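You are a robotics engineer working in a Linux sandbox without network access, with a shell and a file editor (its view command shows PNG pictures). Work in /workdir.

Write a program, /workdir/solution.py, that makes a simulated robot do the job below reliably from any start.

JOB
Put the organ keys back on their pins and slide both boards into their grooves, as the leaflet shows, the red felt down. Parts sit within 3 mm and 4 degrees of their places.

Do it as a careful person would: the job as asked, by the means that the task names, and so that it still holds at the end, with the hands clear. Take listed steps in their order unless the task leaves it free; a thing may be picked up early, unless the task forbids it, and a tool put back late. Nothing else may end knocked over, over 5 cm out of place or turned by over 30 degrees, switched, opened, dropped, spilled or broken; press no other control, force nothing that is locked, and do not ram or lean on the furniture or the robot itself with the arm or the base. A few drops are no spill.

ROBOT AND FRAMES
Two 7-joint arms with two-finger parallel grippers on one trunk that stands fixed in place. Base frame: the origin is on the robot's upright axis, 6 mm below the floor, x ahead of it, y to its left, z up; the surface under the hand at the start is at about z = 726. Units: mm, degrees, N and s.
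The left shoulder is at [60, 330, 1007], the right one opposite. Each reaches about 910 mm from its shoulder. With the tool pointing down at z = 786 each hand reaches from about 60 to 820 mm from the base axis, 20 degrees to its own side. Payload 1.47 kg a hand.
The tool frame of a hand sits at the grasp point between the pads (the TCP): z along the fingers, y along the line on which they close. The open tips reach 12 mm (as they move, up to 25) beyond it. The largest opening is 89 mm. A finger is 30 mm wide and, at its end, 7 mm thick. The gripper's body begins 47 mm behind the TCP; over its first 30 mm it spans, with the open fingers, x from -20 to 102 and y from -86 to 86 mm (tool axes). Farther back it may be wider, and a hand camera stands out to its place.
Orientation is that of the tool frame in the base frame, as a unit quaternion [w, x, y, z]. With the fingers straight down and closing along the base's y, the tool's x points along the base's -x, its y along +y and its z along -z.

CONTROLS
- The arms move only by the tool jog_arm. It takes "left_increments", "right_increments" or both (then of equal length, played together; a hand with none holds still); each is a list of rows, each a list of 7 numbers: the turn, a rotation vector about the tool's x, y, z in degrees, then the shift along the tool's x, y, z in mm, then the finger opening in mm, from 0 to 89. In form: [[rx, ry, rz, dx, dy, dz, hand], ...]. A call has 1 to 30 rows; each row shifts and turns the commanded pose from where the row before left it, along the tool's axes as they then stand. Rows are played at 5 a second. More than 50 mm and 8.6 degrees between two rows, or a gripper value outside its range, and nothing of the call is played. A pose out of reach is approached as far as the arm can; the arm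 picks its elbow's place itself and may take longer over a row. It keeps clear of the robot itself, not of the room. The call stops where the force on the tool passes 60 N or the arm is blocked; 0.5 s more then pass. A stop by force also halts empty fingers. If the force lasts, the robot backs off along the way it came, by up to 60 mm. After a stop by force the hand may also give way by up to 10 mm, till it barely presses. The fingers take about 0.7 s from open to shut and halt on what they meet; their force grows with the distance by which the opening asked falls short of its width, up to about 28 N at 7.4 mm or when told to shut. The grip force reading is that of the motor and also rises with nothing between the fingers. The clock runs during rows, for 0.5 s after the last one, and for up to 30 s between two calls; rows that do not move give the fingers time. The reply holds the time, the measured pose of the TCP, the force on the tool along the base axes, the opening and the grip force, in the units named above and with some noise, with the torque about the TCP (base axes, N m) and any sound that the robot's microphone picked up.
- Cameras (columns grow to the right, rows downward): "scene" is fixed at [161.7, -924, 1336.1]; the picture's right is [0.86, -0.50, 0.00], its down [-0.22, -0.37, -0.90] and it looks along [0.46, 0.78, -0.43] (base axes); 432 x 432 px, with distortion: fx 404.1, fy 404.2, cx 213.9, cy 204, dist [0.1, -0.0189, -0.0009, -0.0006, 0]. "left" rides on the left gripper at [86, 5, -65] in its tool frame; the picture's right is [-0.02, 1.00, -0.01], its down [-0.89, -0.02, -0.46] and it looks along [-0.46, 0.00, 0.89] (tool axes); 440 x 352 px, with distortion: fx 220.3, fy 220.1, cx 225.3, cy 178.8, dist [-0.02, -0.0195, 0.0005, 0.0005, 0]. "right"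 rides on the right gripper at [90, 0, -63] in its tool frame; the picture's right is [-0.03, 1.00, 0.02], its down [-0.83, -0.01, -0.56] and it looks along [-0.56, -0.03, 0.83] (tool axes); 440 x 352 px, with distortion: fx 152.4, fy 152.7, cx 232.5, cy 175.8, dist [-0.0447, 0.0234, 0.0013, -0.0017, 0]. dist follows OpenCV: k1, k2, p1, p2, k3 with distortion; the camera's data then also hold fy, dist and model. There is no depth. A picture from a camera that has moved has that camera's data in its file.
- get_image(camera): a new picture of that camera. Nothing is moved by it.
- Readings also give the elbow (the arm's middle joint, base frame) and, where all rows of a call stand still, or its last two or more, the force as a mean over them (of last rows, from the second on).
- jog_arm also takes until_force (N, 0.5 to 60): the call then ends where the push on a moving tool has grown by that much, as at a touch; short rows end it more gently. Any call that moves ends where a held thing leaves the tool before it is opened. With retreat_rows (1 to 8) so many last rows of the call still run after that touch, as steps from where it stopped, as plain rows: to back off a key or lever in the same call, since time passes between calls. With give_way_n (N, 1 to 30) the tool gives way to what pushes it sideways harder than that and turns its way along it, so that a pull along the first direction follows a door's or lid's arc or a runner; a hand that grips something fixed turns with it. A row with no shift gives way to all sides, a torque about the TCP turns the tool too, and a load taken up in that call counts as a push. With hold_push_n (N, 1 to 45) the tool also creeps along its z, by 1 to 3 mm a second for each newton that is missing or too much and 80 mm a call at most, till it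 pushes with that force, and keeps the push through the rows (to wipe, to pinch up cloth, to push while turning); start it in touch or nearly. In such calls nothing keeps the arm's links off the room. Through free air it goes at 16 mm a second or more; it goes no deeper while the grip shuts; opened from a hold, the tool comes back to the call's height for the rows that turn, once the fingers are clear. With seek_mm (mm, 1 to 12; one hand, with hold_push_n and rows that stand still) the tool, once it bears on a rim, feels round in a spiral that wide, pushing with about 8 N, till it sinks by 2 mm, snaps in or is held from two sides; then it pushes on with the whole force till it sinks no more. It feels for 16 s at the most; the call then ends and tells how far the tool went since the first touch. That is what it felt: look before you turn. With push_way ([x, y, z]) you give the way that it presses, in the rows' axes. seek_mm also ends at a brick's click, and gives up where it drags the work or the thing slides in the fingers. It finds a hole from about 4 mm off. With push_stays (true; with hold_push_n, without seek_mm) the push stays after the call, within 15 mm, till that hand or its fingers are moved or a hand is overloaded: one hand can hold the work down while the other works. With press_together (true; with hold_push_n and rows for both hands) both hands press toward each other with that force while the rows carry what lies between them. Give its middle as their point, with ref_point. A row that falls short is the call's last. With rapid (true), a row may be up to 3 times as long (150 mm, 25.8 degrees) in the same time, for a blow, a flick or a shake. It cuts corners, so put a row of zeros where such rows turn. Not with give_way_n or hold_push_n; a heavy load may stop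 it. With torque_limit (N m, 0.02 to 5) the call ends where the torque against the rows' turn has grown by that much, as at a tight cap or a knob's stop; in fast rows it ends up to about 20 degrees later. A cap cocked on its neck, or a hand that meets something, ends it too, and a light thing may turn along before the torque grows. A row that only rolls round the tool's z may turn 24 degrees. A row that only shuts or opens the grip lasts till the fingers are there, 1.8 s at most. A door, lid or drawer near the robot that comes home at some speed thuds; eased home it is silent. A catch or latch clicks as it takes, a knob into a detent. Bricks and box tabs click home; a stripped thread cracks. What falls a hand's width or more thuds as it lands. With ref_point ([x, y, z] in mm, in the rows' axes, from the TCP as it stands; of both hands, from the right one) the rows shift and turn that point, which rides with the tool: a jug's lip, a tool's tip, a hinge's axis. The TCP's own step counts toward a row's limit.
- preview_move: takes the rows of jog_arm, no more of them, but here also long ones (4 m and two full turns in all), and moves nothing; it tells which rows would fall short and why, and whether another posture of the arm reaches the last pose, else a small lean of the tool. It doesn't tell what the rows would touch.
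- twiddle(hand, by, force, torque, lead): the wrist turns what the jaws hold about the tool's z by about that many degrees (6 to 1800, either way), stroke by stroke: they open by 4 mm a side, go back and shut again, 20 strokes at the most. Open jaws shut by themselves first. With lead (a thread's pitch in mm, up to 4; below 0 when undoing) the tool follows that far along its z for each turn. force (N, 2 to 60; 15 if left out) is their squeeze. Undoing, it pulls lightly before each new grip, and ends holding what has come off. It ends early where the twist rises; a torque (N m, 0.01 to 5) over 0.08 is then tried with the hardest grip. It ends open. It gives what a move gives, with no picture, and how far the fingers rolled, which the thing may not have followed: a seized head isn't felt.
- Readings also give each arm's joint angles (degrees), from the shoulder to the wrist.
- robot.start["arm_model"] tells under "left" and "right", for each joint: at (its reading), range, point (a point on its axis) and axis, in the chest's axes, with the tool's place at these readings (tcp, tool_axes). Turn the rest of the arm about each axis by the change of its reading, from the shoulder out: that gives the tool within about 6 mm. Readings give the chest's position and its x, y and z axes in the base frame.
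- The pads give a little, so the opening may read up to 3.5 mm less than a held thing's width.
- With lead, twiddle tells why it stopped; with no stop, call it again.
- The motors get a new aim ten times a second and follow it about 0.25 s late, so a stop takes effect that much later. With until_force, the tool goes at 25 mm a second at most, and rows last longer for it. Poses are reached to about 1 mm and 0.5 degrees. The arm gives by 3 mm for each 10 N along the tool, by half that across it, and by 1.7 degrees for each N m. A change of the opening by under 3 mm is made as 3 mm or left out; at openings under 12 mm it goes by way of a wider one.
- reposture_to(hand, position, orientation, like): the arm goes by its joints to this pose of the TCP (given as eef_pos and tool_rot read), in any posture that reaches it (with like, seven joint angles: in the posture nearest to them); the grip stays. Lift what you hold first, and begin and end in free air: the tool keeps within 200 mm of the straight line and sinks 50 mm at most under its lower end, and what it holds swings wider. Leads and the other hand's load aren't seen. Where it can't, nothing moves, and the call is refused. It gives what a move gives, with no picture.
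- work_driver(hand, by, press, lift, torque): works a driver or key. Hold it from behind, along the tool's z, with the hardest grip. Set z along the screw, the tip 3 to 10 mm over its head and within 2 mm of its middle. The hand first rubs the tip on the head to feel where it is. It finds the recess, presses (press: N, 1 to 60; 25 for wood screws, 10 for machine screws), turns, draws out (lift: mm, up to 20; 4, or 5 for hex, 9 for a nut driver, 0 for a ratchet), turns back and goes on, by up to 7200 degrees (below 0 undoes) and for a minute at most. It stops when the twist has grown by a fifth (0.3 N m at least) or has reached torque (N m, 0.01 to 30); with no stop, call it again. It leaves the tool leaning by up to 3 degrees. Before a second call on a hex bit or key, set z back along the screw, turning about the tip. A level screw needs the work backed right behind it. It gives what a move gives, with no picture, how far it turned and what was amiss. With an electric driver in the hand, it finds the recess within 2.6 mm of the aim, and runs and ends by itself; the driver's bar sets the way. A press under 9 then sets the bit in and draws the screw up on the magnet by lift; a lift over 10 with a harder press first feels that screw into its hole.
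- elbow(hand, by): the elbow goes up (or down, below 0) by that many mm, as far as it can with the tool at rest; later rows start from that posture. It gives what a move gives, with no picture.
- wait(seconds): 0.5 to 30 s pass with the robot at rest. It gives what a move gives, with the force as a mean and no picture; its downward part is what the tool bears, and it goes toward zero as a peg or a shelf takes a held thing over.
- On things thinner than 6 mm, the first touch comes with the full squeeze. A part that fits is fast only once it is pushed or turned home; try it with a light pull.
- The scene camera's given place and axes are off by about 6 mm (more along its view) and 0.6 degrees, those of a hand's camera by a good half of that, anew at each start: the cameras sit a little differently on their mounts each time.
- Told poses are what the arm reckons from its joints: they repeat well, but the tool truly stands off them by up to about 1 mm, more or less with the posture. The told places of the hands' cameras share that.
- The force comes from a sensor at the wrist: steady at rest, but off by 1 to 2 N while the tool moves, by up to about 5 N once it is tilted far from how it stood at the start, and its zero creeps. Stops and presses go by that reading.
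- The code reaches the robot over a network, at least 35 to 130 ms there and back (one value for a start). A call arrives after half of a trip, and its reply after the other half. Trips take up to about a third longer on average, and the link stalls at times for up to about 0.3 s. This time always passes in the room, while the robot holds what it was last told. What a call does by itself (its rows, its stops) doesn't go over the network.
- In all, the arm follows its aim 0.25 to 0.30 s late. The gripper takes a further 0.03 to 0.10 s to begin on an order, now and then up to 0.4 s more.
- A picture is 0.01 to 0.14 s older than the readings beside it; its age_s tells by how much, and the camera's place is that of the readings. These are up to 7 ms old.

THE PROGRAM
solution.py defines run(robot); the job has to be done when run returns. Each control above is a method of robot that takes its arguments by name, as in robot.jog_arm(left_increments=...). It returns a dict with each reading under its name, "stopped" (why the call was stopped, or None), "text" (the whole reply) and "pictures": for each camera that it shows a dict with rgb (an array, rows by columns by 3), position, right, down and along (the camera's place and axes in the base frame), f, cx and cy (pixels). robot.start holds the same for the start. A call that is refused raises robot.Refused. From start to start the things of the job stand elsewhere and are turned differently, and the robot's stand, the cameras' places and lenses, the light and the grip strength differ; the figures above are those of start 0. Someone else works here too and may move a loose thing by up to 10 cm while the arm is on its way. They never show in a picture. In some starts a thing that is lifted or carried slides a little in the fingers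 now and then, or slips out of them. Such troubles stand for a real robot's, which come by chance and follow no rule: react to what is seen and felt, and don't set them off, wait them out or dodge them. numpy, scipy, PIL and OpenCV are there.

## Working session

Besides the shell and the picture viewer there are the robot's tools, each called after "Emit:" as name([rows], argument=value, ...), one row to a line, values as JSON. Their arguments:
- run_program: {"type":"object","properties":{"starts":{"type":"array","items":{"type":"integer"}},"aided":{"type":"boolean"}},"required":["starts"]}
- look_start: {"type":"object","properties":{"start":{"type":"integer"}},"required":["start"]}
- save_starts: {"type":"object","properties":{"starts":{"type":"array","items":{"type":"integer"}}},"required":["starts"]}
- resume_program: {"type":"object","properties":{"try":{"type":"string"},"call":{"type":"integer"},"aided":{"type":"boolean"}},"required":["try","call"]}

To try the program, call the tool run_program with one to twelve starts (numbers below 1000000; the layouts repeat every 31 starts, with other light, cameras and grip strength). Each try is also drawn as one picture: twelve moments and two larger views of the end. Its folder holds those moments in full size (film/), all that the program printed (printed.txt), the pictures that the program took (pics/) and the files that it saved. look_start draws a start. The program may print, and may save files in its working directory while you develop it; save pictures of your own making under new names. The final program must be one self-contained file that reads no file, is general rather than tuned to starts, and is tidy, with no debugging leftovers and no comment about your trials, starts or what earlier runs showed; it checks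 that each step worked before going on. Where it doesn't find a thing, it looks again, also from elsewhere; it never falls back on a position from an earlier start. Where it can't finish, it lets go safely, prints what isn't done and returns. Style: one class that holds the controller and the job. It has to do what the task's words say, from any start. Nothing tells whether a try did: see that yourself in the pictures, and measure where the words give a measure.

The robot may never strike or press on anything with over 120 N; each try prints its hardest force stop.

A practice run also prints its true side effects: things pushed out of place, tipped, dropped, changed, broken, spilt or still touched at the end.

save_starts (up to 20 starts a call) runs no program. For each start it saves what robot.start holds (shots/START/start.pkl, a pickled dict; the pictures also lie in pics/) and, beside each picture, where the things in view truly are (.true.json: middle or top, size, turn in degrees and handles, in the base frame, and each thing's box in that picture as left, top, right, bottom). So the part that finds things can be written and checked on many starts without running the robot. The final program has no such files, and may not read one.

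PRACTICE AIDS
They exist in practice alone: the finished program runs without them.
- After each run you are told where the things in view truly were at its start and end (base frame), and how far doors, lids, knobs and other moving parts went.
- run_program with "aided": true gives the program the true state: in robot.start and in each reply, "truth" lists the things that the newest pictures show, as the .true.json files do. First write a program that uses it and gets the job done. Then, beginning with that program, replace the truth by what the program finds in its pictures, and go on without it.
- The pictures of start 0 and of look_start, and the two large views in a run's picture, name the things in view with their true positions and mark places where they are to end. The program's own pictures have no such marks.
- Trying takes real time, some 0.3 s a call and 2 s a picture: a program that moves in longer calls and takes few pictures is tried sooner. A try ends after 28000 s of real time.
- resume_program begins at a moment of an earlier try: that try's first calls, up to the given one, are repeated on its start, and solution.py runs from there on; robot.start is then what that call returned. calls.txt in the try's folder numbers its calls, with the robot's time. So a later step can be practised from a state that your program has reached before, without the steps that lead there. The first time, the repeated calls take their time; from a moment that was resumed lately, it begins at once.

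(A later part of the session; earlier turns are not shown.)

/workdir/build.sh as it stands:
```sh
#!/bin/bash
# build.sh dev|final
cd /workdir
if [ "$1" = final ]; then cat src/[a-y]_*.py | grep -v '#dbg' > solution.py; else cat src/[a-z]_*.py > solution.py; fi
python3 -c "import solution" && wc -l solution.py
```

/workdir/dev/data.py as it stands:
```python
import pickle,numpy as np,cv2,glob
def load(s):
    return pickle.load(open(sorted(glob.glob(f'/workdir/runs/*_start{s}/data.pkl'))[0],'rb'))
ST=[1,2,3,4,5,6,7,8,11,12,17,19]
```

```bash
cd /workdir && sed -n 1,420p src/d_job.py
```

```text
class OrganFitter:
    """Moves one arm at a time and does the job. A step that fails raises RuntimeError."""

    def __init__(self, robot):
        self.robot, self.reading = robot, robot.start
        self.hand = "left"
        self.aim = {hand: self.tool(hand) for hand in SIDE}
        self.opening = dict.fromkeys(SIDE, 89.0)
        self.mount = {hand: inv(self.tool(hand)) @ told_camera(robot.start["pictures"][hand]) for hand in SIDE}
        self.trim = {hand: np.eye(4) for hand in SIDE}
        self.table, self.scale = 720.0, 1.0
        self.frame, self.loose, self.fitted = None, [], []
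        self.held, self.grip = None, None

    # ------------------------------------------------------------ moving

    def tool(self, hand=None):
        hand = hand or self.hand
        pose = shift(*self.reading[f"{hand}_eef_pos"])
        pose[:3, :3] = Rotation.from_quat(np.roll(self.reading[f"{hand}_tool_rot"], -1)).as_matrix()
        return pose

    def width(self):
        return self.reading[f"{self.hand}_grip_width"]

    def move(self, *way, opening=None, step=40, touch=None):
        """Moves through the poses. With `touch` (N) it stops at that force and tells if it did."""
        if opening is not None:
            self.opening[self.hand] = float(min(opening, 89))
        rows, now = [], self.aim[self.hand]
        for goal in way:
            start, change = six_of(now), six_of(goal) - six_of(now)
            count = int(np.ceil(max(1, norm(change[:3]) / step, np.abs(change[3:]).sum() / 8.4)))
            for share in np.arange(1, count + 1) / count:
                before, now = now, step_of(start + share * change) @ DOWN
                row = inv(before) @ now
                rows.append([*Rotation.from_matrix(row[:3, :3]).as_rotvec(degrees=True), *row[:3, 3]])
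        rows += [[0] * 6] * (touch is None)
        rows = [[*map(float, row), self.opening[self.hand]] for row in rows]
        guard = {"until_force": touch} if touch else {}
        for first in range(0, len(rows), 30):
            self.reading = self.robot.jog_arm(**{f"{self.hand}_increments": rows[first:first + 30]}, **guard)
            if self.reading["stopped"]:
                break
        stopped, short = self.reading["stopped"], norm(self.tool()[:3, 3] - now[:3, 3]) > 12
        log('  mv', self.hand[0], six_of(now), 'err', six_of(self.tool()) - six_of(now), 'w', self.width(), 'F', self.reading[f"{self.hand}_ft_force"], self.reading[f"{self.hand}_moment"], 'q', np.int32(self.reading[f"{self.hand}_joint angles"]), stopped)  #dbg
        # The commanded pose can't be read; it is taken to lie between the reckoned and the measured one.
        trust = np.repeat((1 if stopped or short else 0.6, 0.5), 3)
        self.aim[self.hand] = step_of(six_of(now) + trust * (six_of(self.tool()) - six_of(now))) @ DOWN
        if self.held and self.width() < 5:
            raise RuntimeError("the part slipped out of the fingers")
        if stopped and "left the tool" in stopped and not self.held:
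            return self.move(*way, step=step, touch=touch)
        if (stopped and not touch) or (short and not stopped):
            raise RuntimeError(stopped or "the arm fell short of its aim")
        return bool(stopped)

    def raised(self, tool):
        """The pose above this one at which the hand and its load pass over everything."""
        return within_reach(self.hand, shift(z=max(self.table + 135 - tool[2, 3], 0)) @ tool)

    def travel(self, goal, opening=None):
        if self.tool()[2, 3] < self.table + 110:
            self.move(self.raised(self.aim[self.hand]))
        self.move(self.raised(self.aim[self.hand]), self.raised(goal), goal, opening=opening)

    def carry(self, goal):
        """Takes the held part to the goal gently, and no higher than it must to clear the things between."""
        start = self.aim[self.hand]
        outline = np.r_[apply(self.grip, self.held.points[::3]), finger_points(self.width())]
        for height in range(26, 120, 8):
            ends = [within_reach(self.hand, shift(z=max(self.table + height - apply(end, outline)[:, 2].min(), 0)) @ end)
                    for end in (start, goal)]
            if all(clearance(apply(step_of(six) @ DOWN, outline), self.scene()) > 11
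                   for six in np.linspace(six_of(ends[0]), six_of(ends[1]), 30)):
                break
        self.move(*ends, goal, step=25)

    def settle(self, goal, points, tolerance):
        """Goes to the goal again and again, until these points of the tool measure true in its x and y."""
        for _ in range(10):
            self.move(goal, step=8)
            if np.all(np.abs(apply(inv(goal) @ self.tool(), points) - points)[:, :2] < tolerance):
                break

    def lower(self, depth, touch, step):
        """Goes straight down and tells if something was touched on the way."""
        return self.move(shift(z=-depth) @ self.aim[self.hand], touch=touch, step=step)

    def rest_pose(self):
        return shift(430, 430 * SIDE[self.hand], 1000) @ turn(pitch=5) @ DOWN

    def use(self, hand):
        """Makes this the working hand, with the other one out of its way."""
        if hand != self.hand:
            self.travel(self.rest_pose(), opening=89)
            self.hand = hand

    def unwind(self):
        """Brings the arm to rest in the posture that leaves its wrist the most room to turn."""
        rest = self.rest_pose()
        self.reading = self.robot.reposture_to(
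            hand=self.hand, position=rest[:3, 3].tolist(), like=[0, -20, 0, 135, 0, 55, 0],
            orientation=np.roll(Rotation.from_matrix(rest[:3, :3]).as_quat(), 1).tolist())
        self.aim[self.hand] = self.tool()

    # ------------------------------------------------------------ looking

    def picture(self):
        picture = self.robot.get_image(camera=self.hand)["pictures"][self.hand]
        return make_view(picture, self.trim[self.hand], self.tool(), self.width())

    def look(self, x, y, height, heading=0.0, tilt=-5.0):
        """A picture from this height over a spot of the table."""
        camera = shift(x, y, self.table + height) @ turn(heading, 0, tilt) @ DOWN @ turn(90)
        self.travel(within_reach(self.hand, camera @ inv(self.mount[self.hand])), opening=0 if self.held else 89)
        return self.picture()

    def scene(self, without=None):
        return [body for body in (self.frame, *self.loose) if body is not without]

    def bench(self):
        """The free spot of the table in front of the frame."""
        return shift(max(self.frame.pose[0, 3] - 235, 340), self.frame.pose[1, 3], self.table)

    def calibrate(self):
        """Finds the frame, the parts' scale, the table's height and how this hand's camera truly sits."""
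        side = SIDE[self.hand]
        for x, y in (580, 80), (660, -40), (600, 250), (540, 0), (640, 120):
            frame = self.frame = make_body("frame", 1, np.eye(4))
            views = [self.look(x, side * y, 380, tilt=0)]
            score, frame.pose, scale = spot_frame(views[0], frame, self.table, (0.96, 1.04), (660, 0), 800, range(-45, 46, 3))
            log('frame score', score)  #dbg
            if score < 0.45:
                continue
            self.travel(self.bench() @ shift(z=110) @ DOWN, opening=14)
            if self.lower(65, touch=5, step=5) or not self.lower(45, touch=2.5, step=1.5):
                continue
            self.table = self.tool()[2, 3] - tip_length(14)
            start = shift(z=self.table - frame.pose[2, 3]) @ frame.pose
            for ahead, aside, height, heading, tilt in ((-110, 0, 230, 0, -10), (-30, -40, 270, 60, -15),
                                                        (20, 0, 190, 0, -5), (0, 50, 260, -85, -5)):
                spot = apply(start, (ahead, side * aside, 0))
                views.append(self.look(*spot[:2], height, angles(start)[0] + side * heading, tilt))

            def adjust(values):
                frame.pose = start @ shift(*values[:2]) @ turn(values[2]) @ np.diag([scale + values[3]] * 3 + [1])
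                self.trim[self.hand][:] = step_of(values[4:])

            fit(frame, views, [], adjust, (9, 9, 3, 0.05, 3, 3, 4, 0.5, 0.5, 0.5), (12, 9, 6, 4, 3, 2, 2))
            log('calibrated', np.array([support_in(view, frame, []) for view in views]), self.table, frame.pose[:3, 3], norm(frame.pose[:3, 0]), self.trim[self.hand][:3, 3], angles(self.trim[self.hand]))  #dbg
            if min(support_in(view, frame, []) for view in views) > 0.25:
                scale = norm(frame.pose[:3, 0])
                self.frame = make_body("frame", scale, frame.pose @ np.diag([1 / scale] * 3 + [1]))
                return self.table, scale
            self.trim[self.hand][:] = np.eye(4)
        raise RuntimeError("the key frame was not found")

    def follow_frame(self, view, others):
        """Measures the frame anew in this picture, and tells if it still stands there."""
        before = self.frame.pose
        support = fit_pose(self.frame, [view], others, (0.7, 0.7, 0.01, 0.3, 0.01, 0.01))
        log('frame fit', support, (inv(before) @ self.frame.pose)[:2, 3], angles(inv(before) @ self.frame.pose)[0])  #dbg
        return support > 0.25 and norm(self.frame.pose[:3, 3] - before[:3, 3]) < 3

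    def find_frame(self):
        """Looks for the frame around its last place."""
        (x, y), heading, others = self.frame.pose[:2, 3], angles(self.frame.pose)[0], [self.held] * bool(self.held)
        for ahead, aside in (-50, 0), (-20, 90), (-90, -70):
            views = [self.look(x + ahead, y + aside * SIDE[self.hand], 360, tilt=0)]
            score, self.frame.pose, _ = spot_frame(views[0], self.frame, self.table, [1], (x, y), 640, heading + np.arange(-45, 46, 3))
            log('find frame', score, self.frame.pose[:2, 3], angles(self.frame.pose)[0])  #dbg
            if score > 0.35:
                spot = apply(self.frame.pose, (-30, 50 * SIDE[self.hand], 0))
                views.append(self.look(*spot[:2], 250, angles(self.frame.pose)[0]))
                fit_pose(self.frame, views, others, (5, 5, 0.01, 2, 0.01, 0.01), (9, 6, 4, 3, 2))
                if self.follow_frame(views[1], others):
                    return
        raise RuntimeError("the key frame was not found again")

    def missing(self):
        return [name for name in LEAFLET_ORDER if name not in self.fitted]

    def survey(self):
        """Looks over both trays and the table between them, and lists the loose parts anew."""
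        x, y = self.frame.pose[:2, 3]
        groups = []
        for hand in sorted(SIDE, key=lambda hand: hand != self.hand):
            self.use(hand)
            groups.append([self.look(x + ahead, y + SIDE[hand] * aside, height) for ahead, aside, height in
                           ((-220, 70, 250), (-60, 210, 270), (90, 210, 250), (90, 400, 250), (-60, 400, 270))])
        views = sum(groups, [])
        self.loose = []
        floor, k = self.table + TRAY_FLOOR, self.scale
        spots = []
        for _, pose in sorted((match for view in views for match in spot_holes(view, floor + 16 * k, k)), key=lambda m: -m[0]):
            if all(norm(pose[:3, 3] - other[:3, 3]) > 8 for other in spots):
                spots.append(pose)
        self.identify([name for name in self.missing() if name not in BOARDS], views,
                      [[pose @ turn(way) @ shift(-np.mean(PIN_X) * k, 0, -16 * k) for way in (0, 180)] for pose in spots])
        self.identify([name for name in self.missing() if name in BOARDS], views,
                      [[pose @ shift(along, 0, -11) for along in (-12, -6, 0, 6, 12)]
                       for group in groups for pose in spot_bars(group, floor + 11, 205 * k, self.scene())])

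    def identify(self, names, views, sightings):
        """Shares the names out among the sightings, each a list of poses, by how well their shapes fit."""
        table = []
        for poses in sightings:
            best = {}
            for shape, name in {shape_of(name): name for name in names}.items():
                for pose in poses:
                    part = make_body(name, self.scale, pose)
                    support = fit_pose(part, best_views(views, part, 3), self.scene(), (3, 2, 2, 2, 0.1, 0.1), (4, 2, 2))
                    best[shape] = max(best.get(shape, (-1,)), (support, part.pose), key=lambda entry: entry[0])
            table.append([best[shape_of(name)] for name in names])
        supports = np.reshape([entry[0] for row in table for entry in row], (len(table), len(names)))
        for row, column in zip(*linear_sum_assignment(supports, maximize=True)):
            log('found', names[column], supports[row, column], table[row][column][1][:3, 3], angles(table[row][column][1]))  #dbg
            if supports[row, column] > 0.3:
                self.loose.append(make_body(names[column], self.scale, table[row][column][1]))

    # ------------------------------------------------------------ planning

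    def seat(self, name, hand):
        """Where a part belongs. Boards are alike end for end, so they face the way that suits the hand."""
        return self.frame.pose @ seat_of(name, self.scale) @ turn(180 * (name in BOARDS and hand == "left"))

    def thickness(self, name):
        return 2 * self.scale * WHITE_KEYS.get(name, (6.1,))[0]

    def grasps(self, name):
        """Ways to hold a part: (cost, tool pose on the part, opening, whether it can be seated so)."""
        board, k, half = name in BOARDS, self.scale, self.thickness(name) / 2
        balance, top = (0, BOARDS[name][3]) if board else (-9, 17.5) if name in WHITE_KEYS else (14, 16)

        def grasp(x, top, depth, way, pitch, roll):
            cos, sin = np.cos(np.radians(roll)), abs(np.sin(np.radians(roll)))
            over, under = half * cos + 6 * sin, (half + (depth - 6) * sin) / cos
            hold = (shift(x, 0, top * k - 6) @ turn(way, roll)
                    @ shift(0, np.sign(roll) * (over - under) / 2, 6 - depth + 9 * abs(np.sin(np.radians(pitch))))
                    @ turn(pitch=pitch) @ DOWN @ shift(z=-tip_length(2 * half)))
            cost = abs(x - balance) / 15 + abs(pitch) / 8 + abs(roll) / 4 + (12 - depth) * (0.2 + 2 * sin)
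            return cost, hold, over + under + 5

        depth = 12 if name == "stop board" else 7.5
        for x, way, pitch in product((0, -20, -40, -60) if board else (-9,), (0, 180)[:1 + board], range(0, 36, 5)):
            yield *grasp(-x if way else x, top, depth, way, pitch, 0), True
        places = [(x, top) for x in range(-45, 76, 15)]
        if not board and name not in WHITE_KEYS:
            places += [(x, 29) for x in (-35, -20, -5, 10)]
        for place, *manner in product(places, (7, 9.5, 12), (0, 180), (-25, -12, 0, 12, 25),
                                      (0, -12, 12, -22, 22, -30, 30, -38, 38, -46, 46)):
            yield *grasp(*place, *manner), False

    def plan(self, name):
        """The cheapest way to take a part of this shape: to its seat, or else to the bench."""
        x, y = self.frame.pose[:2, 3]
        grasps, options = list(self.grasps(name)), []
        for part in self.loose:
            if shape_of(part.name) != shape_of(name):
                continue
            for (cost, hold, opening, final), hand in product(grasps, SIDE):
                cost += strain(hand, part.pose @ hold) + 2 * (hand != self.hand)
                if final:
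                    cost += strain(hand, self.seat(name, hand) @ shift(z=40) @ turn(180 * (hold[0, 0] < 0)) @ hold)
                else:
                    cost += 10 + 100 * (norm(part.pose[:2, 3] - self.bench()[:2, 3]) < 30)
                if np.isfinite(cost):
                    options.append(SimpleNamespace(cost=cost, part=part, hand=hand, hold=hold, opening=opening, final=final))
        best = None
        for option in sorted(options, key=lambda option: option.cost):
            if best and best.cost <= option.cost:
                break
            points = apply(option.part.pose @ option.hold, finger_points(option.opening))
            option.room = min(clearance(points, self.scene(without=option.part)), clearance(points, [option.part]) + 1,
                              2 * (points[:, 2].min() - option.part.pose[2, 3]))
            by_leaflet = points[(np.abs(points[:, 1] - y) < 250) & (points[:, 2] > self.table + 45), 0] - x - 170
            option.cost += 3 * max(3 - option.room, 0) + by_leaflet.max(initial=0) / 8
            if not best or option.cost < best.cost:
                best = option
        if not best:
            raise RuntimeError("no such part was seen within reach")
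        log('plan', name, best.hand, 'final', best.final, 'cost', best.cost, 'room', best.room, six_of(best.hold), best.opening)  #dbg
        return best

    # ------------------------------------------------------------ handling

    def pick(self, plan):
        """Checks from close by that the part is still there, and closes the fingers on it."""
        part, others = plan.part, self.scene(without=plan.part)
        self.use(plan.hand)
        views = []
        if part.name in BOARDS:
            across = (angles(part.pose)[0] + 30 * SIDE[self.hand]) % 180 - 90 - 30 * SIDE[self.hand]
            views.append(self.look(*apply(shift(*part.pose[:3, 3]) @ turn(across), (-10, 0, 0))[:2], 210, across, -10))
        self.travel(part.pose @ plan.hold @ shift(z=-45), opening=40)
        views.append(self.picture())
        before = part.pose  #dbg
        support = fit_pose(part, views, others, (3, 3, 0.3, 2, 0.2, 0.1), (8, 5, 3, 2))
        log('pick fit', support, (inv(before) @ part.pose)[:3, 3], angles(inv(before) @ part.pose)); shot(self, views[-1], 'pick')  #dbg
        if support < 0.35:
            raise RuntimeError("the part is no longer where it was")
        self.move(part.pose @ plan.hold @ shift(z=-32), opening=plan.opening, step=8)
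        self.settle(part.pose @ plan.hold @ shift(z=-32), [(0, 0, 50)], (1.2, 0.6))
        if self.move(self.aim[self.hand] @ shift(z=32), touch=3, step=2.5):
            if (inv(self.tool()) @ part.pose @ plan.hold)[2, 3] > (2.5 if plan.final else 7):
                raise RuntimeError("the fingers met something beside the part")
            self.move(shift(z=1) @ self.tool())
        self.move(opening=0)
        if abs(self.width() - self.thickness(part.name)) > 9:
            raise RuntimeError("the fingers did not close on the part")
        if part.name in BOARDS and plan.hold[0, 0] < 0:
            part.pose = part.pose @ turn(180)
        # The pads centre the part and turn it parallel to themselves.
        seen = inv(self.tool() @ DOWN) @ part.pose
        heading, _, pitch = angles(seen)
        core = np.array([0, 0, part.high[2] - 8 * self.scale if part.name in BOARDS else 8 * self.scale])
        x, _, z = apply(seen, core)
        self.grip = DOWN @ shift(x, 0, z) @ turn(180 * round(heading / 180), 0, pitch) @ shift(*-core)
        self.loose = [other for other in self.loose if other is not part]
        self.held = part
        log('grip', self.width(), self.thickness(part.name), six_of(inv(self.grip)))  #dbg
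        self.move(within_reach(self.hand, shift(z=20) @ self.aim[self.hand]), step=10)

    def release(self):
        """Opens the fingers a little and draws them off the part."""
        part, self.held = self.held, None
        part.pose = self.tool() @ self.grip
        self.move(opening=self.width() + 5)
        self.move(within_reach(self.hand, shift(z=35) @ self.aim[self.hand]), step=12)
        return part

    def set_down(self):
        """Stands the held part crosswise on the bench, where either hand can take it either way round."""
        heading = -75 * SIDE[self.hand] * np.sign(self.grip[0, 0])
        goal = self.bench() @ turn(heading) @ shift(-(self.held.low[0] + self.held.high[0]) / 2)
        self.carry(shift(z=14) @ goal @ inv(self.grip))
        self.held.pose = self.tool() @ self.grip; shot(self, self.picture(), 'bench')  #dbg
        self.lower(18, touch=2.5, step=1.5)
        part = self.release()
        log('set down', part.pose[2, 3] - self.table)  #dbg
        part.pose[2, 3] = self.table
        self.loose.append(part)

    def measure_grip(self, view):
        """Measures how the part sits in the fingers, in which it may have slid."""
        part, pads, trials = self.held, self.tool() @ DOWN @ shift(z=-20), []
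        for along, pitch in product((0, -4, 4, -9, 9), (0, -4, 4)):
            slid = bool(along or pitch)
            part.pose = pads @ shift(along) @ turn(pitch=pitch) @ inv(pads) @ self.tool() @ self.grip
            spread = (3, 0.5, 1.5, 0.5, 0.3, 2) if slid else (1, 0.5, 0.4, 0.5, 0.3, 0.4)
            trials.append((fit_pose(part, [view], [], spread, (6, 4, 2, 2)) - 0.04 * slid, part.pose))
        support, part.pose = max(trials, key=lambda trial: trial[0])
        before = self.tool() @ self.grip  #dbg
        log('held fit', support, trials[0][0], (inv(before) @ part.pose)[:3, 3], angles(inv(before) @ part.pose))  #dbg
        self.grip = inv(self.tool()) @ part.pose

    def take_aim(self, name, place):
        """Holds the part at this place over its seat. It and the frame are measured in one picture,
        so that the camera's errors cancel."""
        for _ in range(3):
            goal = self.seat(name, self.hand) @ place @ inv(self.grip)
            if norm(goal[:2, 3] - self.tool()[:2, 3]) > 20:
                self.carry(goal)
            else:
                self.move(goal, step=10)
            view = self.picture()
            self.measure_grip(view)
            there = self.follow_frame(view, [self.held])
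            shot(self, view, 'aim')  #dbg
            if there:
                return
            self.find_frame()
        raise RuntimeError("the key frame could not be measured")

    def follow_down(self, name, place):
        """Lowers the held part from this place toward its seat, as far as the fingers can follow."""
        fingers = apply(self.seat(name, self.hand) @ place @ inv(self.grip), finger_points(self.width() + 5))
        room = apply(place, self.held.points)[:, 2].min() - 0.5
        self.lower(next((depth for depth in np.arange(room, 0, -0.5) if clearance(fingers - (0, 0, depth), [self.frame]) > 0.5), 0),
                   touch=3, step=1.2)
        left = (inv(self.seat(name, self.hand)) @ self.tool() @ self.grip)  #dbg
        log('insert', name, 'at', left[:3, 3], angles(left))  #dbg

    def thread_key(self, name):
        """Puts the held key on its pins, tail first."""
        entry, holes = self.scale * (PIN_TOP - FELT_TOP), [(self.scale * x, 0, 0) for x in PIN_X]
        # The play of the holes is used to keep the white keys' heads clear of the black keys.
        slope = shift(-0.4 if name in WHITE_KEYS else 0.4) @ turn(pitch=-1.5)
        self.take_aim(name, shift(z=entry + 29) @ slope)
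        for ahead, aside in (0, 0), (0, 0), (0, 1), (0, -1), (-1.5, 0), (1.5, 0):
            self.take_aim(name, shift(z=entry + 11) @ slope)
            place, seat = shift(ahead, aside, entry + 5) @ slope, self.seat(name, self.hand)
            self.settle(seat @ place @ inv(self.grip), apply(self.grip, holes), (0.6, 0.4))
            self.follow_down(name, place)
            if apply(inv(seat) @ self.tool() @ self.grip, holes)[0, 2] < entry - 3.5:
                return
        raise RuntimeError("the key would not go on its pins")

    def thread_board(self, name):
        """Feels the held board into its grooves: first the end under the camera, then the other."""
        entry, half = self.scale * (BOARDS[name][2] - BOARDS[name][1]), self.held.high[0]

        def place(along, first, second):
            """The board's pose for two ends, each given as (aside, height over the groove's mouth)."""
            heading, pitch = np.degrees(np.subtract(first, second) / (2 * half))
            return shift(along, (first[0] + second[0]) / 2, entry + (first[1] + second[1]) / 2) @ turn(heading, 0, pitch)

        def tool_for(*ends):
            return self.seat(name, self.hand) @ place(*ends) @ inv(self.grip)

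        def feel_in(above, inside):
            for aside in 0, 1, -1, 2, -2, 0.5, -0.5, 3, -3:
                self.settle(tool_for(*above(aside)), apply(self.grip, [(half, 0, 0), (-half, 0, 0)]), 0.45)
                touched = self.move(tool_for(*inside(aside)), touch=1.8, step=0.7)
                log('feel', aside, touched, apply(inv(self.seat(name, self.hand)) @ self.tool() @ self.grip, [(half, 0, -entry), (-half, 0, -entry)]).ravel())  #dbg
                if not touched:
                    return aside
```

```bash
cd /workdir && sed -n 420,530p src/d_job.py; cat dev/ed.py dev/resume.py dev/show.py; cat L S; ls dev tmp runs* 2>/dev/null | head -100
```

```text
                    return aside
            raise RuntimeError("the board would not go into its grooves")

        self.take_aim(name, shift(z=self.scale * (86 - BOARDS[name][1])))
        self.take_aim(name, shift(z=entry + 6))
        first = feel_in(lambda aside: (-3.5, (aside, 3), (0, 11)), lambda aside: (-3.5, (aside, -4), (0, 4)))
        self.move(tool_for(4, (first, -4), (0, 4)), touch=1.8, step=0.7)
        along = (inv(self.seat(name, self.hand)) @ self.tool() @ self.grip)[0, 3] - 0.7
        log('along', along)  #dbg
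        second = feel_in(lambda aside: (along, (first, -4), (aside, 3)), lambda aside: (along, (first, -8), (aside, -4)))
        self.move(tool_for(along, (first, -7), (second, -7)), touch=3, step=0.7)
        self.follow_down(name, place(along, (first, -7), (second, -7)))

    def insert(self, name):
        """Takes the held part to its seat, lets it go, and makes sure that it is home."""
        self.thread_board(name) if name in BOARDS else self.thread_key(name)
        self.held.pose = self.tool() @ self.grip; name in BOARDS and shot(self, self.picture(), 'low')  #dbg
        part = self.release()
        part.name = name
        self.check_seating(part)
        self.press(part)
        join(self.frame, part, seat_of(name, self.scale))
        self.fitted.append(name)

    def check_seating(self, part):
        """Looks from aside whether the part stands in line over its seat, however far it has sunk."""
        side = SIDE[self.hand]
        for _ in range(2):
            seat, heading = self.seat(part.name, self.hand), angles(self.frame.pose)[0]
            if part.name in BOARDS:
                view = self.look(*apply(seat, (0, -70 * side, 0))[:2], 230, heading, 0)
            else:
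                aside = side if abs(PIN_Y[part.name]) < 45 else -np.sign(PIN_Y[part.name])
                view = self.look(*apply(seat, (30, 75 * aside, 0))[:2], 220, heading, -10)
            trials = []
            for height, pitch in [(0, 0), *product((4, 10, 16, 22), (-3, 0, 3))]:
                part.pose = seat @ shift(z=height) @ turn(pitch=pitch)
                trials.append((fit_pose(part, [view], [self.frame], (0.5, 0.2, 1.5, 0.1, 0.5, 1), (3, 2)), part.pose))
            support, part.pose = max(trials, key=lambda trial: trial[0])
            rise = apply(inv(seat) @ part.pose, [(part.low[0], 0, 0), (part.high[0], 0, 0)])[:, 2]  #dbg
            log('seating', part.name, support, trials[0][0], rise); self.held = part; shot(self, view, 'after'); self.held = None  #dbg
            if self.follow_frame(view, [part]) and support > 0.25:
                return
            self.find_frame()
        raise RuntimeError("the part is not over its seat")

    def press(self, part):
        """Pushes the part home with a corner of the shut fingers, and feels by their height that it is."""
        k, seat = self.scale, self.seat(part.name, self.hand)
        if part.name in BOARDS:
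            spot = seat @ shift(0, -2.5 * SIDE[self.hand], part.high[2])
        else:
            y, limit = PIN_Y[part.name] * k, 95 * k - 17
            spot = seat @ shift(78 * k, np.clip(y, -limit, limit) - y, 16 * k)
        for pitch in range(20, 41, 5):
            goal = spot @ turn(pitch=pitch) @ DOWN @ shift(15, 0, -24)
            if spare_reach(self.hand, shift(z=32) @ goal) > 10:
                break
        self.travel(shift(z=60) @ goal if spare_reach(self.hand, shift(z=60) @ goal) > 5 else shift(z=32) @ goal, opening=0)
        self.settle(shift(z=32) @ goal, [(0, 0, 24)], 1)
        for force in 8, 16, 28, 42:
            self.lower(self.tool()[2, 3] - goal[2, 3] + 3 + force / 3, touch=force, step=2.5)
            left = self.tool()[2, 3] - goal[2, 3]
            log('pressed', force, left)  #dbg
            if abs(left) < 1.8:
                return
        raise RuntimeError("the part does not go home")

    def work(self):
        setbacks = 0
        while self.missing() and setbacks < 3:
            name = self.missing()[0]
            try:
                plan = self.plan(name)
                self.pick(plan)
                self.insert(name) if plan.final else self.set_down()
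            except RuntimeError as trouble:
                log('TROUBLE', name, trouble)  #dbg
                setbacks += 1
                if self.held and self.width() > 5: return  #dbg
                spot, was = self.tool(), self.held
                self.held = None
                self.move(self.raised(self.aim[self.hand]))
                for dx, dy in ((-70, -70), (-70, 70), (50, 70), (50, -70)) * bool(was): self.look(spot[0, 3] + dx, spot[1, 3] + dy, 260)  #dbg
                self.find_frame()
                self.survey()
        self.travel(self.rest_pose(), opening=89)

    def run(self):
        for self.hand in SIDE:
            self.unwind()
        results = []
        for hand in SIDE:
            self.use(hand)
            results.append(self.calibrate())
        self.table, self.scale = np.mean(results, 0)
        self.frame = make_body("frame", self.scale, shift(z=self.table - self.frame.pose[2, 3]) @ self.frame.pose)
        self.survey()
        self.work()


def run(robot):
    OrganFitter(robot).run()
def sub(f,a,b):
    f='/workdir/src/'+f+'.py';s=open(f).read();assert s.count(a)==1,(s.count(a),a);open(f,'w').write(s.replace(a,b))
def span(f,a,b,new):
    f='/workdir/src/'+f+'.py';s=open(f).read();assert s.count(a)==1,(s.count(a),a);i=s.index(a);j=s.index(b,i+1) if b else len(s);open(f,'w').write(s[:i]+new+s[j:])
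# resume.py run call [exp.py] : dev build that restores the job's state from the shots of an earlier try
import sys, os, base64; sys.path.insert(0,'/workdir/dev')
from show import *
S=[s for s in shots(sys.argv[1]) if s['call']<=int(sys.argv[2])]
s=S[-1]
st=dict(scale=s['scale'],table=s['table'],hand=s['hand'],nfit=s['nfit'] if int(os.path.basename(getrun(sys.argv[1]))[:3])!=16 else 0,fitted=s.get('fitted',LEAFLET_ORDER[:s['nfit']]),held=s['held'],tool=s['tool'],bodies=s['bodies'],
        trim={x['hand']:x['view']['trim'] for x in S},mount={x['hand']:inv(x['tool'])@x['view']['told'] for x in S})
os.system('./build.sh dev')
with open('solution.py','a') as f:
    f.write(f"\nimport base64\n_S['state']=pickle.loads(base64.b64decode({base64.b64encode(pickle.dumps(st))!r}))\n")
    if len(sys.argv)>3: f.write(open(sys.argv[3]).read())
print(os.path.basename(getrun(sys.argv[1])), 'state from call', s['call'], s['tag'])
# show.py run idx... : overlays
import sys; sys.path.insert(0,'/workdir/dev')
from lib import *
def getrun(r): return sorted(glob.glob(f'/workdir/runs/{r}' if '_' in r else f'/workdir/runs/*_start{r}'))[-1]
def shots(r): return pickle.load(open(getrun(r)+'/shots.pkl','rb'))
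def unpack(s):
    v=SimpleNamespace(**s['view']);v.rgb=np.float32(v.rgb);v.free=np.float32(v.free)
    return v,[make_body(n,s['scale'],p.copy()) for n,p in s['bodies']]
if __name__=='__main__':
    S=shots(sys.argv[1]);sc=float(sys.argv[2]);ims=[]
    idx=[i for a in sys.argv[3:] for i in ([int(a)] if a.lstrip('-').isdigit() else [j for j,s in enumerate(S) if s['tag']==a])]
    for i in idx:
        v,B=unpack(S[i]);im=draw(v,B if sc>1 else [],sc);cv2.putText(im,f"{i} {S[i]['tag']}",(4,14),0,.5,(255,255,0));ims.append(im[:int(310*sc)])
    mont(ims,'/workdir/tmp/a.png',min(len(ims),int(1330/440/sc)),1)
#!/bin/bash
# L start from to [all]
f=$(ls -d runs/*_start$1 | tail -1)/log.txt
awk -v a=$2 -v b=$3 '$1>=a && $1<=b' $f | grep -v ' shot ' | if [ -z "$4" ]; then grep -v ' mv '; else cat; fi | sed -e 's/ q \[[^]]*\]//' -e 's/ None$//' -e 's/stopped in row \([0-9]*\) ([a-z]* hand): the force on the tool changed.*/TOUCH/' -e 's/-0\. /0 /g' -e 's/\. / /g' | cut -c1-${W:-200}
#!/bin/bash
# S run-number : short summary of each start
for d in runs/$1_start*; do echo "== $d"; grep -a -e TROUBLE -e Trace -e END -e SOUND -e 'find frame' ${2:+-e "$2"} $d/log.txt | sed -e 's/Traceback.*\(.\{250\}\)$/EXC \1/' | cut -c1-${W:-260}; done
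dev:
base.py
data.py
ed.py
fit0.py
lay.py
lib.py
mont.py
resume.py
shape.py
show.py

runs:
002_start1
003_start0
005_start0
006_start0
007_start0
008_start1
008_start11
008_start12
008_start17
008_start19
008_start2
008_start3
008_start4
008_start5
008_start6
008_start7
008_start8
009_start0
010_start0
011_start0
011_start1
011_start2
011_start4
012_start0
012_start2
012_start4
013_start0
014_start0
015_start0
016_start2
016_start4
016_start5
017_start0
018_start0
019_start0
020_start0

tmp:
a.png
b.png
c.png
cal.pkl
e1.py
fitframe.py
fitkeys.py
fx.npy
grip.py
hands.png
s0_left.png
s0_right.png
s0_scene.png
s1_left.png
s1_right.png
s1_scene.png
scenes.png
t.py
t1.py
t10.py
t11.py
t12.py
t13.py
t2.py
t3.py
t4.py
t5.py
t6.py
t7.py
t8.py
t9.py
```

```bash
cd /workdir && cat dev/lib.py; cat tmp/e1.py; ls
```

```text
import sys,glob,time; sys.path.insert(0,'/workdir/dev')
from data import *; from mont import mont
for _f in sorted(glob.glob('/workdir/src/[a-y]_*.py')): exec(compile(open(_f).read(),_f,'exec'))
np.set_printoptions(precision=2,suppress=True,linewidth=200)
from lay import things
def draw(view,bodies,sc=2,crop=None,gamma=.6):
    im=cv2.resize((255*(np.clip(view.rgb[...,::-1],0,255)/255)**gamma).astype(np.uint8),None,fx=sc,fy=sc,interpolation=cv2.INTER_CUBIC)
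    allp=[]
    for b in bodies:
        m=match_edges(view,b,[o for o in bodies if o is not b],2)
        uv=project(view,apply(b.pose,m.points)); ok=(norm(uv-m.pixels,axis=1)<.9)&(m.weights>0); allp.append(uv)
        for p,o in zip((uv+.5)*sc-.5,ok):
            x,y=np.int32(np.round(p)); im[y:y+1+(sc>2),x:x+1+(sc>2)]=(0,255,0) if o else (255,80,0)
    return im
import pickle
def setup(s):
    cal=pickle.load(open('/workdir/tmp/cal.pkl','rb'));d=load(s)
    V=[make_view(p,cal[s,p['hand']][0],p['tool'],p['opening']) for p in d['views']]
    k=(cal[s,'left'][2]+cal[s,'right'][2])/2; F=cal[s,'left'][1].copy();F[2,3]=(F[2,3]+cal[s,'right'][1][2,3])/2
    return V,make_body('frame',k,F),k
def truthposes(s,k,T=None):
    import json
    if T is None:
        T=json.load(open(f'/workdir/shots/{s}/pics/000_scene.true.json'))['things']
    K=[t for t in T if 'organ' in t['name']]
    if len(K)!=13: return None
    out={}
    for n,t in zip(PIN_Y,K):
        out[n]=shift(*t['centre'][:2],t['foot_top_z'][0])@turn(t['yaw']+90)@shift(-k*(6.7 if n in WHITE_KEYS else 32.35),-k*WHITE_KEYS.get(n,(0,0))[1])
    return out
def exp(job):
    seat=job.seat('C','left'); R=seat[:3,:3]
    job.lower(12,touch=3,step=1.2); job.release()
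    for name,roll in (('C',8),('C',25),('D#',6),('D#',15),('D#',25),('D#',35),('D#',45)):
        y=min(PIN_Y[name],77)
        goal=job.frame.pose@shift(86,y,45.4)@turn(-90,roll)@DOWN@shift(0,0,-24)
        job.travel(shift(z=32)@goal,opening=0)
        job.settle(shift(z=32)@goal,[(0,0,24)],1)
        for force in 8,16,28:
            job.lower(job.tool()[2,3]-goal[2,3]+5+force*.9,touch=force,step=2.5)
            left=job.tool()[2,3]-goal[2,3]
            log('pressed',name,roll,force,left,job.tool()[:3,2],np.array(job.reading['left_ft_force'])@R)
            if name!='C' or left<1.5+roll/8: break
    job.travel(job.rest_pose(),opening=89)
L
S
build.sh
dev
pics
runs
shots
solution.py
src
start0
tmp
```

```bash
cd /workdir && ls runs/016_start4 runs/016_start4/film; ./L 4 640 900 | cut -c1-160 | tail -60
```

```text
runs/016_start4:
calls.txt
film
film.png
log.txt
pics
printed.txt
shots.pkl
solution.py

runs/016_start4/film:
00_0s.png
01_44s.png
02_87s.png
03_149s.png
04_216s.png
05_304s.png
06_379s.png
07_523s.png
08_723s.png
09_892s.png
10_1041s.png
11_1160s.png
```

View /workdir/start0/pics/000_scene.png

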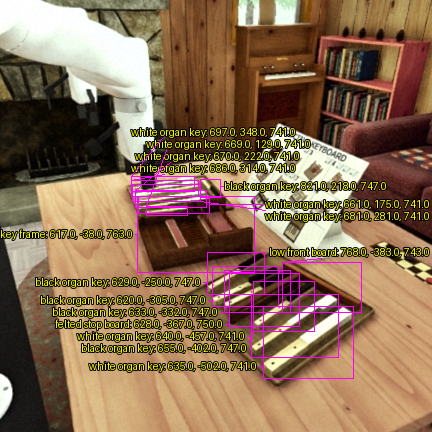

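```bash
cd /workdir && tail -3 runs/016_start4/calls.txt | cut -c1-200; cat runs/016_start4/printed.txt | head; grep -n "plan front" runs/016_start4/log.txt | cut -c1-200; W=170 ./L 4 440 900 | tail -60
```

```text
634 1152.3 s jog_arm
635 1156.1 s jog_arm
636 1159.8 s jog_arm
730:513 plan front board right final True cost 0.9 room 3.6 [0. 0. 39.66 -0. 0. -0. ] 17.18
460 frame fit 0.37 [-0.18 -0.11] 0.1
462 held fit 0.56 0.56 [0.1 0 -0.08] [0.01 0.01 -0.04]
462 frame fit 0.33 [-0.33 0.16] 0.11
470 insert B at [-0.6 -0.08 19.46] [0.09 0.12 -1.41]
474 seating B 0.66 0.66 [0.58 -0.27]
474 frame fit 0.32 [0.26 0.76] -0.33
477 pressed 8 0.12
477 plan C' right final False cost 10.4 room 3.5 [-15 0 30.36 180 0 0 ] 27.36
480 pick fit 0.7 [0.65 -0.22 -0.12] [0.1 0 -0.01]
484 grip 22.6 22.36 [-15.76 0 29.85 180 0 0.06]
490 set down 0.85
490 plan C' right final True cost 0.9 room 3.5 [-9 0 34.86 0 0 0 ] 27.36
493 pick fit 0.71 [0.43 -0.01 -0.09] [-0.08 0 0.02]
497 grip 22.6 22.36 [-8.82 0 34.29 0 0 0.01]
500 held fit 0.64 0.64 [0.21 0.09 -0.14] [-0.18 0 -0.08]
500 frame fit 0.34 [0.14 -1.01] 0.22
502 held fit 0.65 0.65 [-0.31 0.07 -0.07] [0.06 0 -0.06]
502 frame fit 0.36 [-0.25 0.18] 0.07
506 insert C' at [-0.9 -0.17 18.34] [-0.26 -0.03 -1.88]
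510 seating C' 0.66 0.51 [18.82 19.36]
510 frame fit 0.31 [0.13 0.24] -0.18
513 pressed 8 0.22
513 plan front board right final True cost 0.9 room 3.6 [0 0 39.66 0 0 0 ] 17.18
518 pick fit 0.71 [-0.95 0.05 0.07] [0.08 0 -0.01]
522 grip 11.8 12.18 [0.01 0 39.83 0 0 0.16]
525 held fit 0.58 0.58 [0.16 0.22 -0.06] [-0.04 -0.01 -0.04]
525 frame fit 0.36 [-0.38 0.67] 0.04
527 held fit 0.63 0.63 [-0.07 -0.03 0.03] [0.05 0 0 ]
527 frame fit 0.36 [0.07 0.08] 0.04
529 feel 0 False [97.43 0.09 -4.74 -107.02 -0.68 4.39]
530 along -0.01
541 feel 0 False [101.81 0.44 -7.86 -102.79 -0.08 -2.77]
543 insert front board at [0.19 0.31 12.72] [0.14 0.1 0.19]
549 seating front board 0.54 0.52 [0.46 1.37]
549 frame fit 0.34 [0.82 -0.92] 0.11
552 pressed 8 -0.96
552 plan stop board right final False cost 14.22 room 3.59 [0 4.14 48.69 180 12 0 ] 19.71
557 pick fit 0.53 [0.87 0.46 -0.19] [-0.03 0.01 0 ]
561 grip 11.8 12.18 [-0.35 0 48.4 0 0 -0.09]
567 set down -2.1
567 plan stop board right final True cost 0.0 room 3.6 [0 0 49.14 0 0 0 ] 17.18
572 pick fit 0.47 [-0.14 0.06 -0.02] [0 0 0.]
576 grip 11.8 12.18 [-0.07 0 48.62 0 0 0.23]
579 held fit 0.53 0.53 [1.01 0.23 0 ] [-0.12 -0.03 -0.02]
579 frame fit 0.36 [-0.97 0.59] -0.2
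581 held fit 0.45 0.44 [3.65 0 -0.7 ] [-0.12 0 -0.95]
581 frame fit 0.39 [-0.19 0.12] 0.02
583 feel 0 False [97.05 -0.3 -4.62 -107.42 -0.23 4.31]
584 along 2.96
586 feel 0 True [105.37 0.01 -7.31 -99.27 0.09 -4.2 ]
597 feel 1 True [104.59 -0.64 -5.94 -100.01 1.16 -1.04]
608 feel -1 True [105.11 0.94 -7.48 -99.48 -0.72 -2.32]
619 feel 2 True [105.01 0.02 -7.75 -99.59 1.26 -2.64]
622 feel -2 True [104.97 0.75 -7.42 -99.62 -0.94 -2.17]
625 feel 0.5 False [105.55 -0.39 -7.27 -99.09 0.29 -4.24]
627 insert stop board at [3.58 -0.13 1.09] [-0.02 -0.08 0.11]
632 seating stop board 0.44 0.44 [-0.71 -0.77]
632 frame fit 0.29 [0.61 -0.61] 0.03
635 pressed 8 -0.31
636 END clock 1159.8 real 1237.18 cpu 53.97
```

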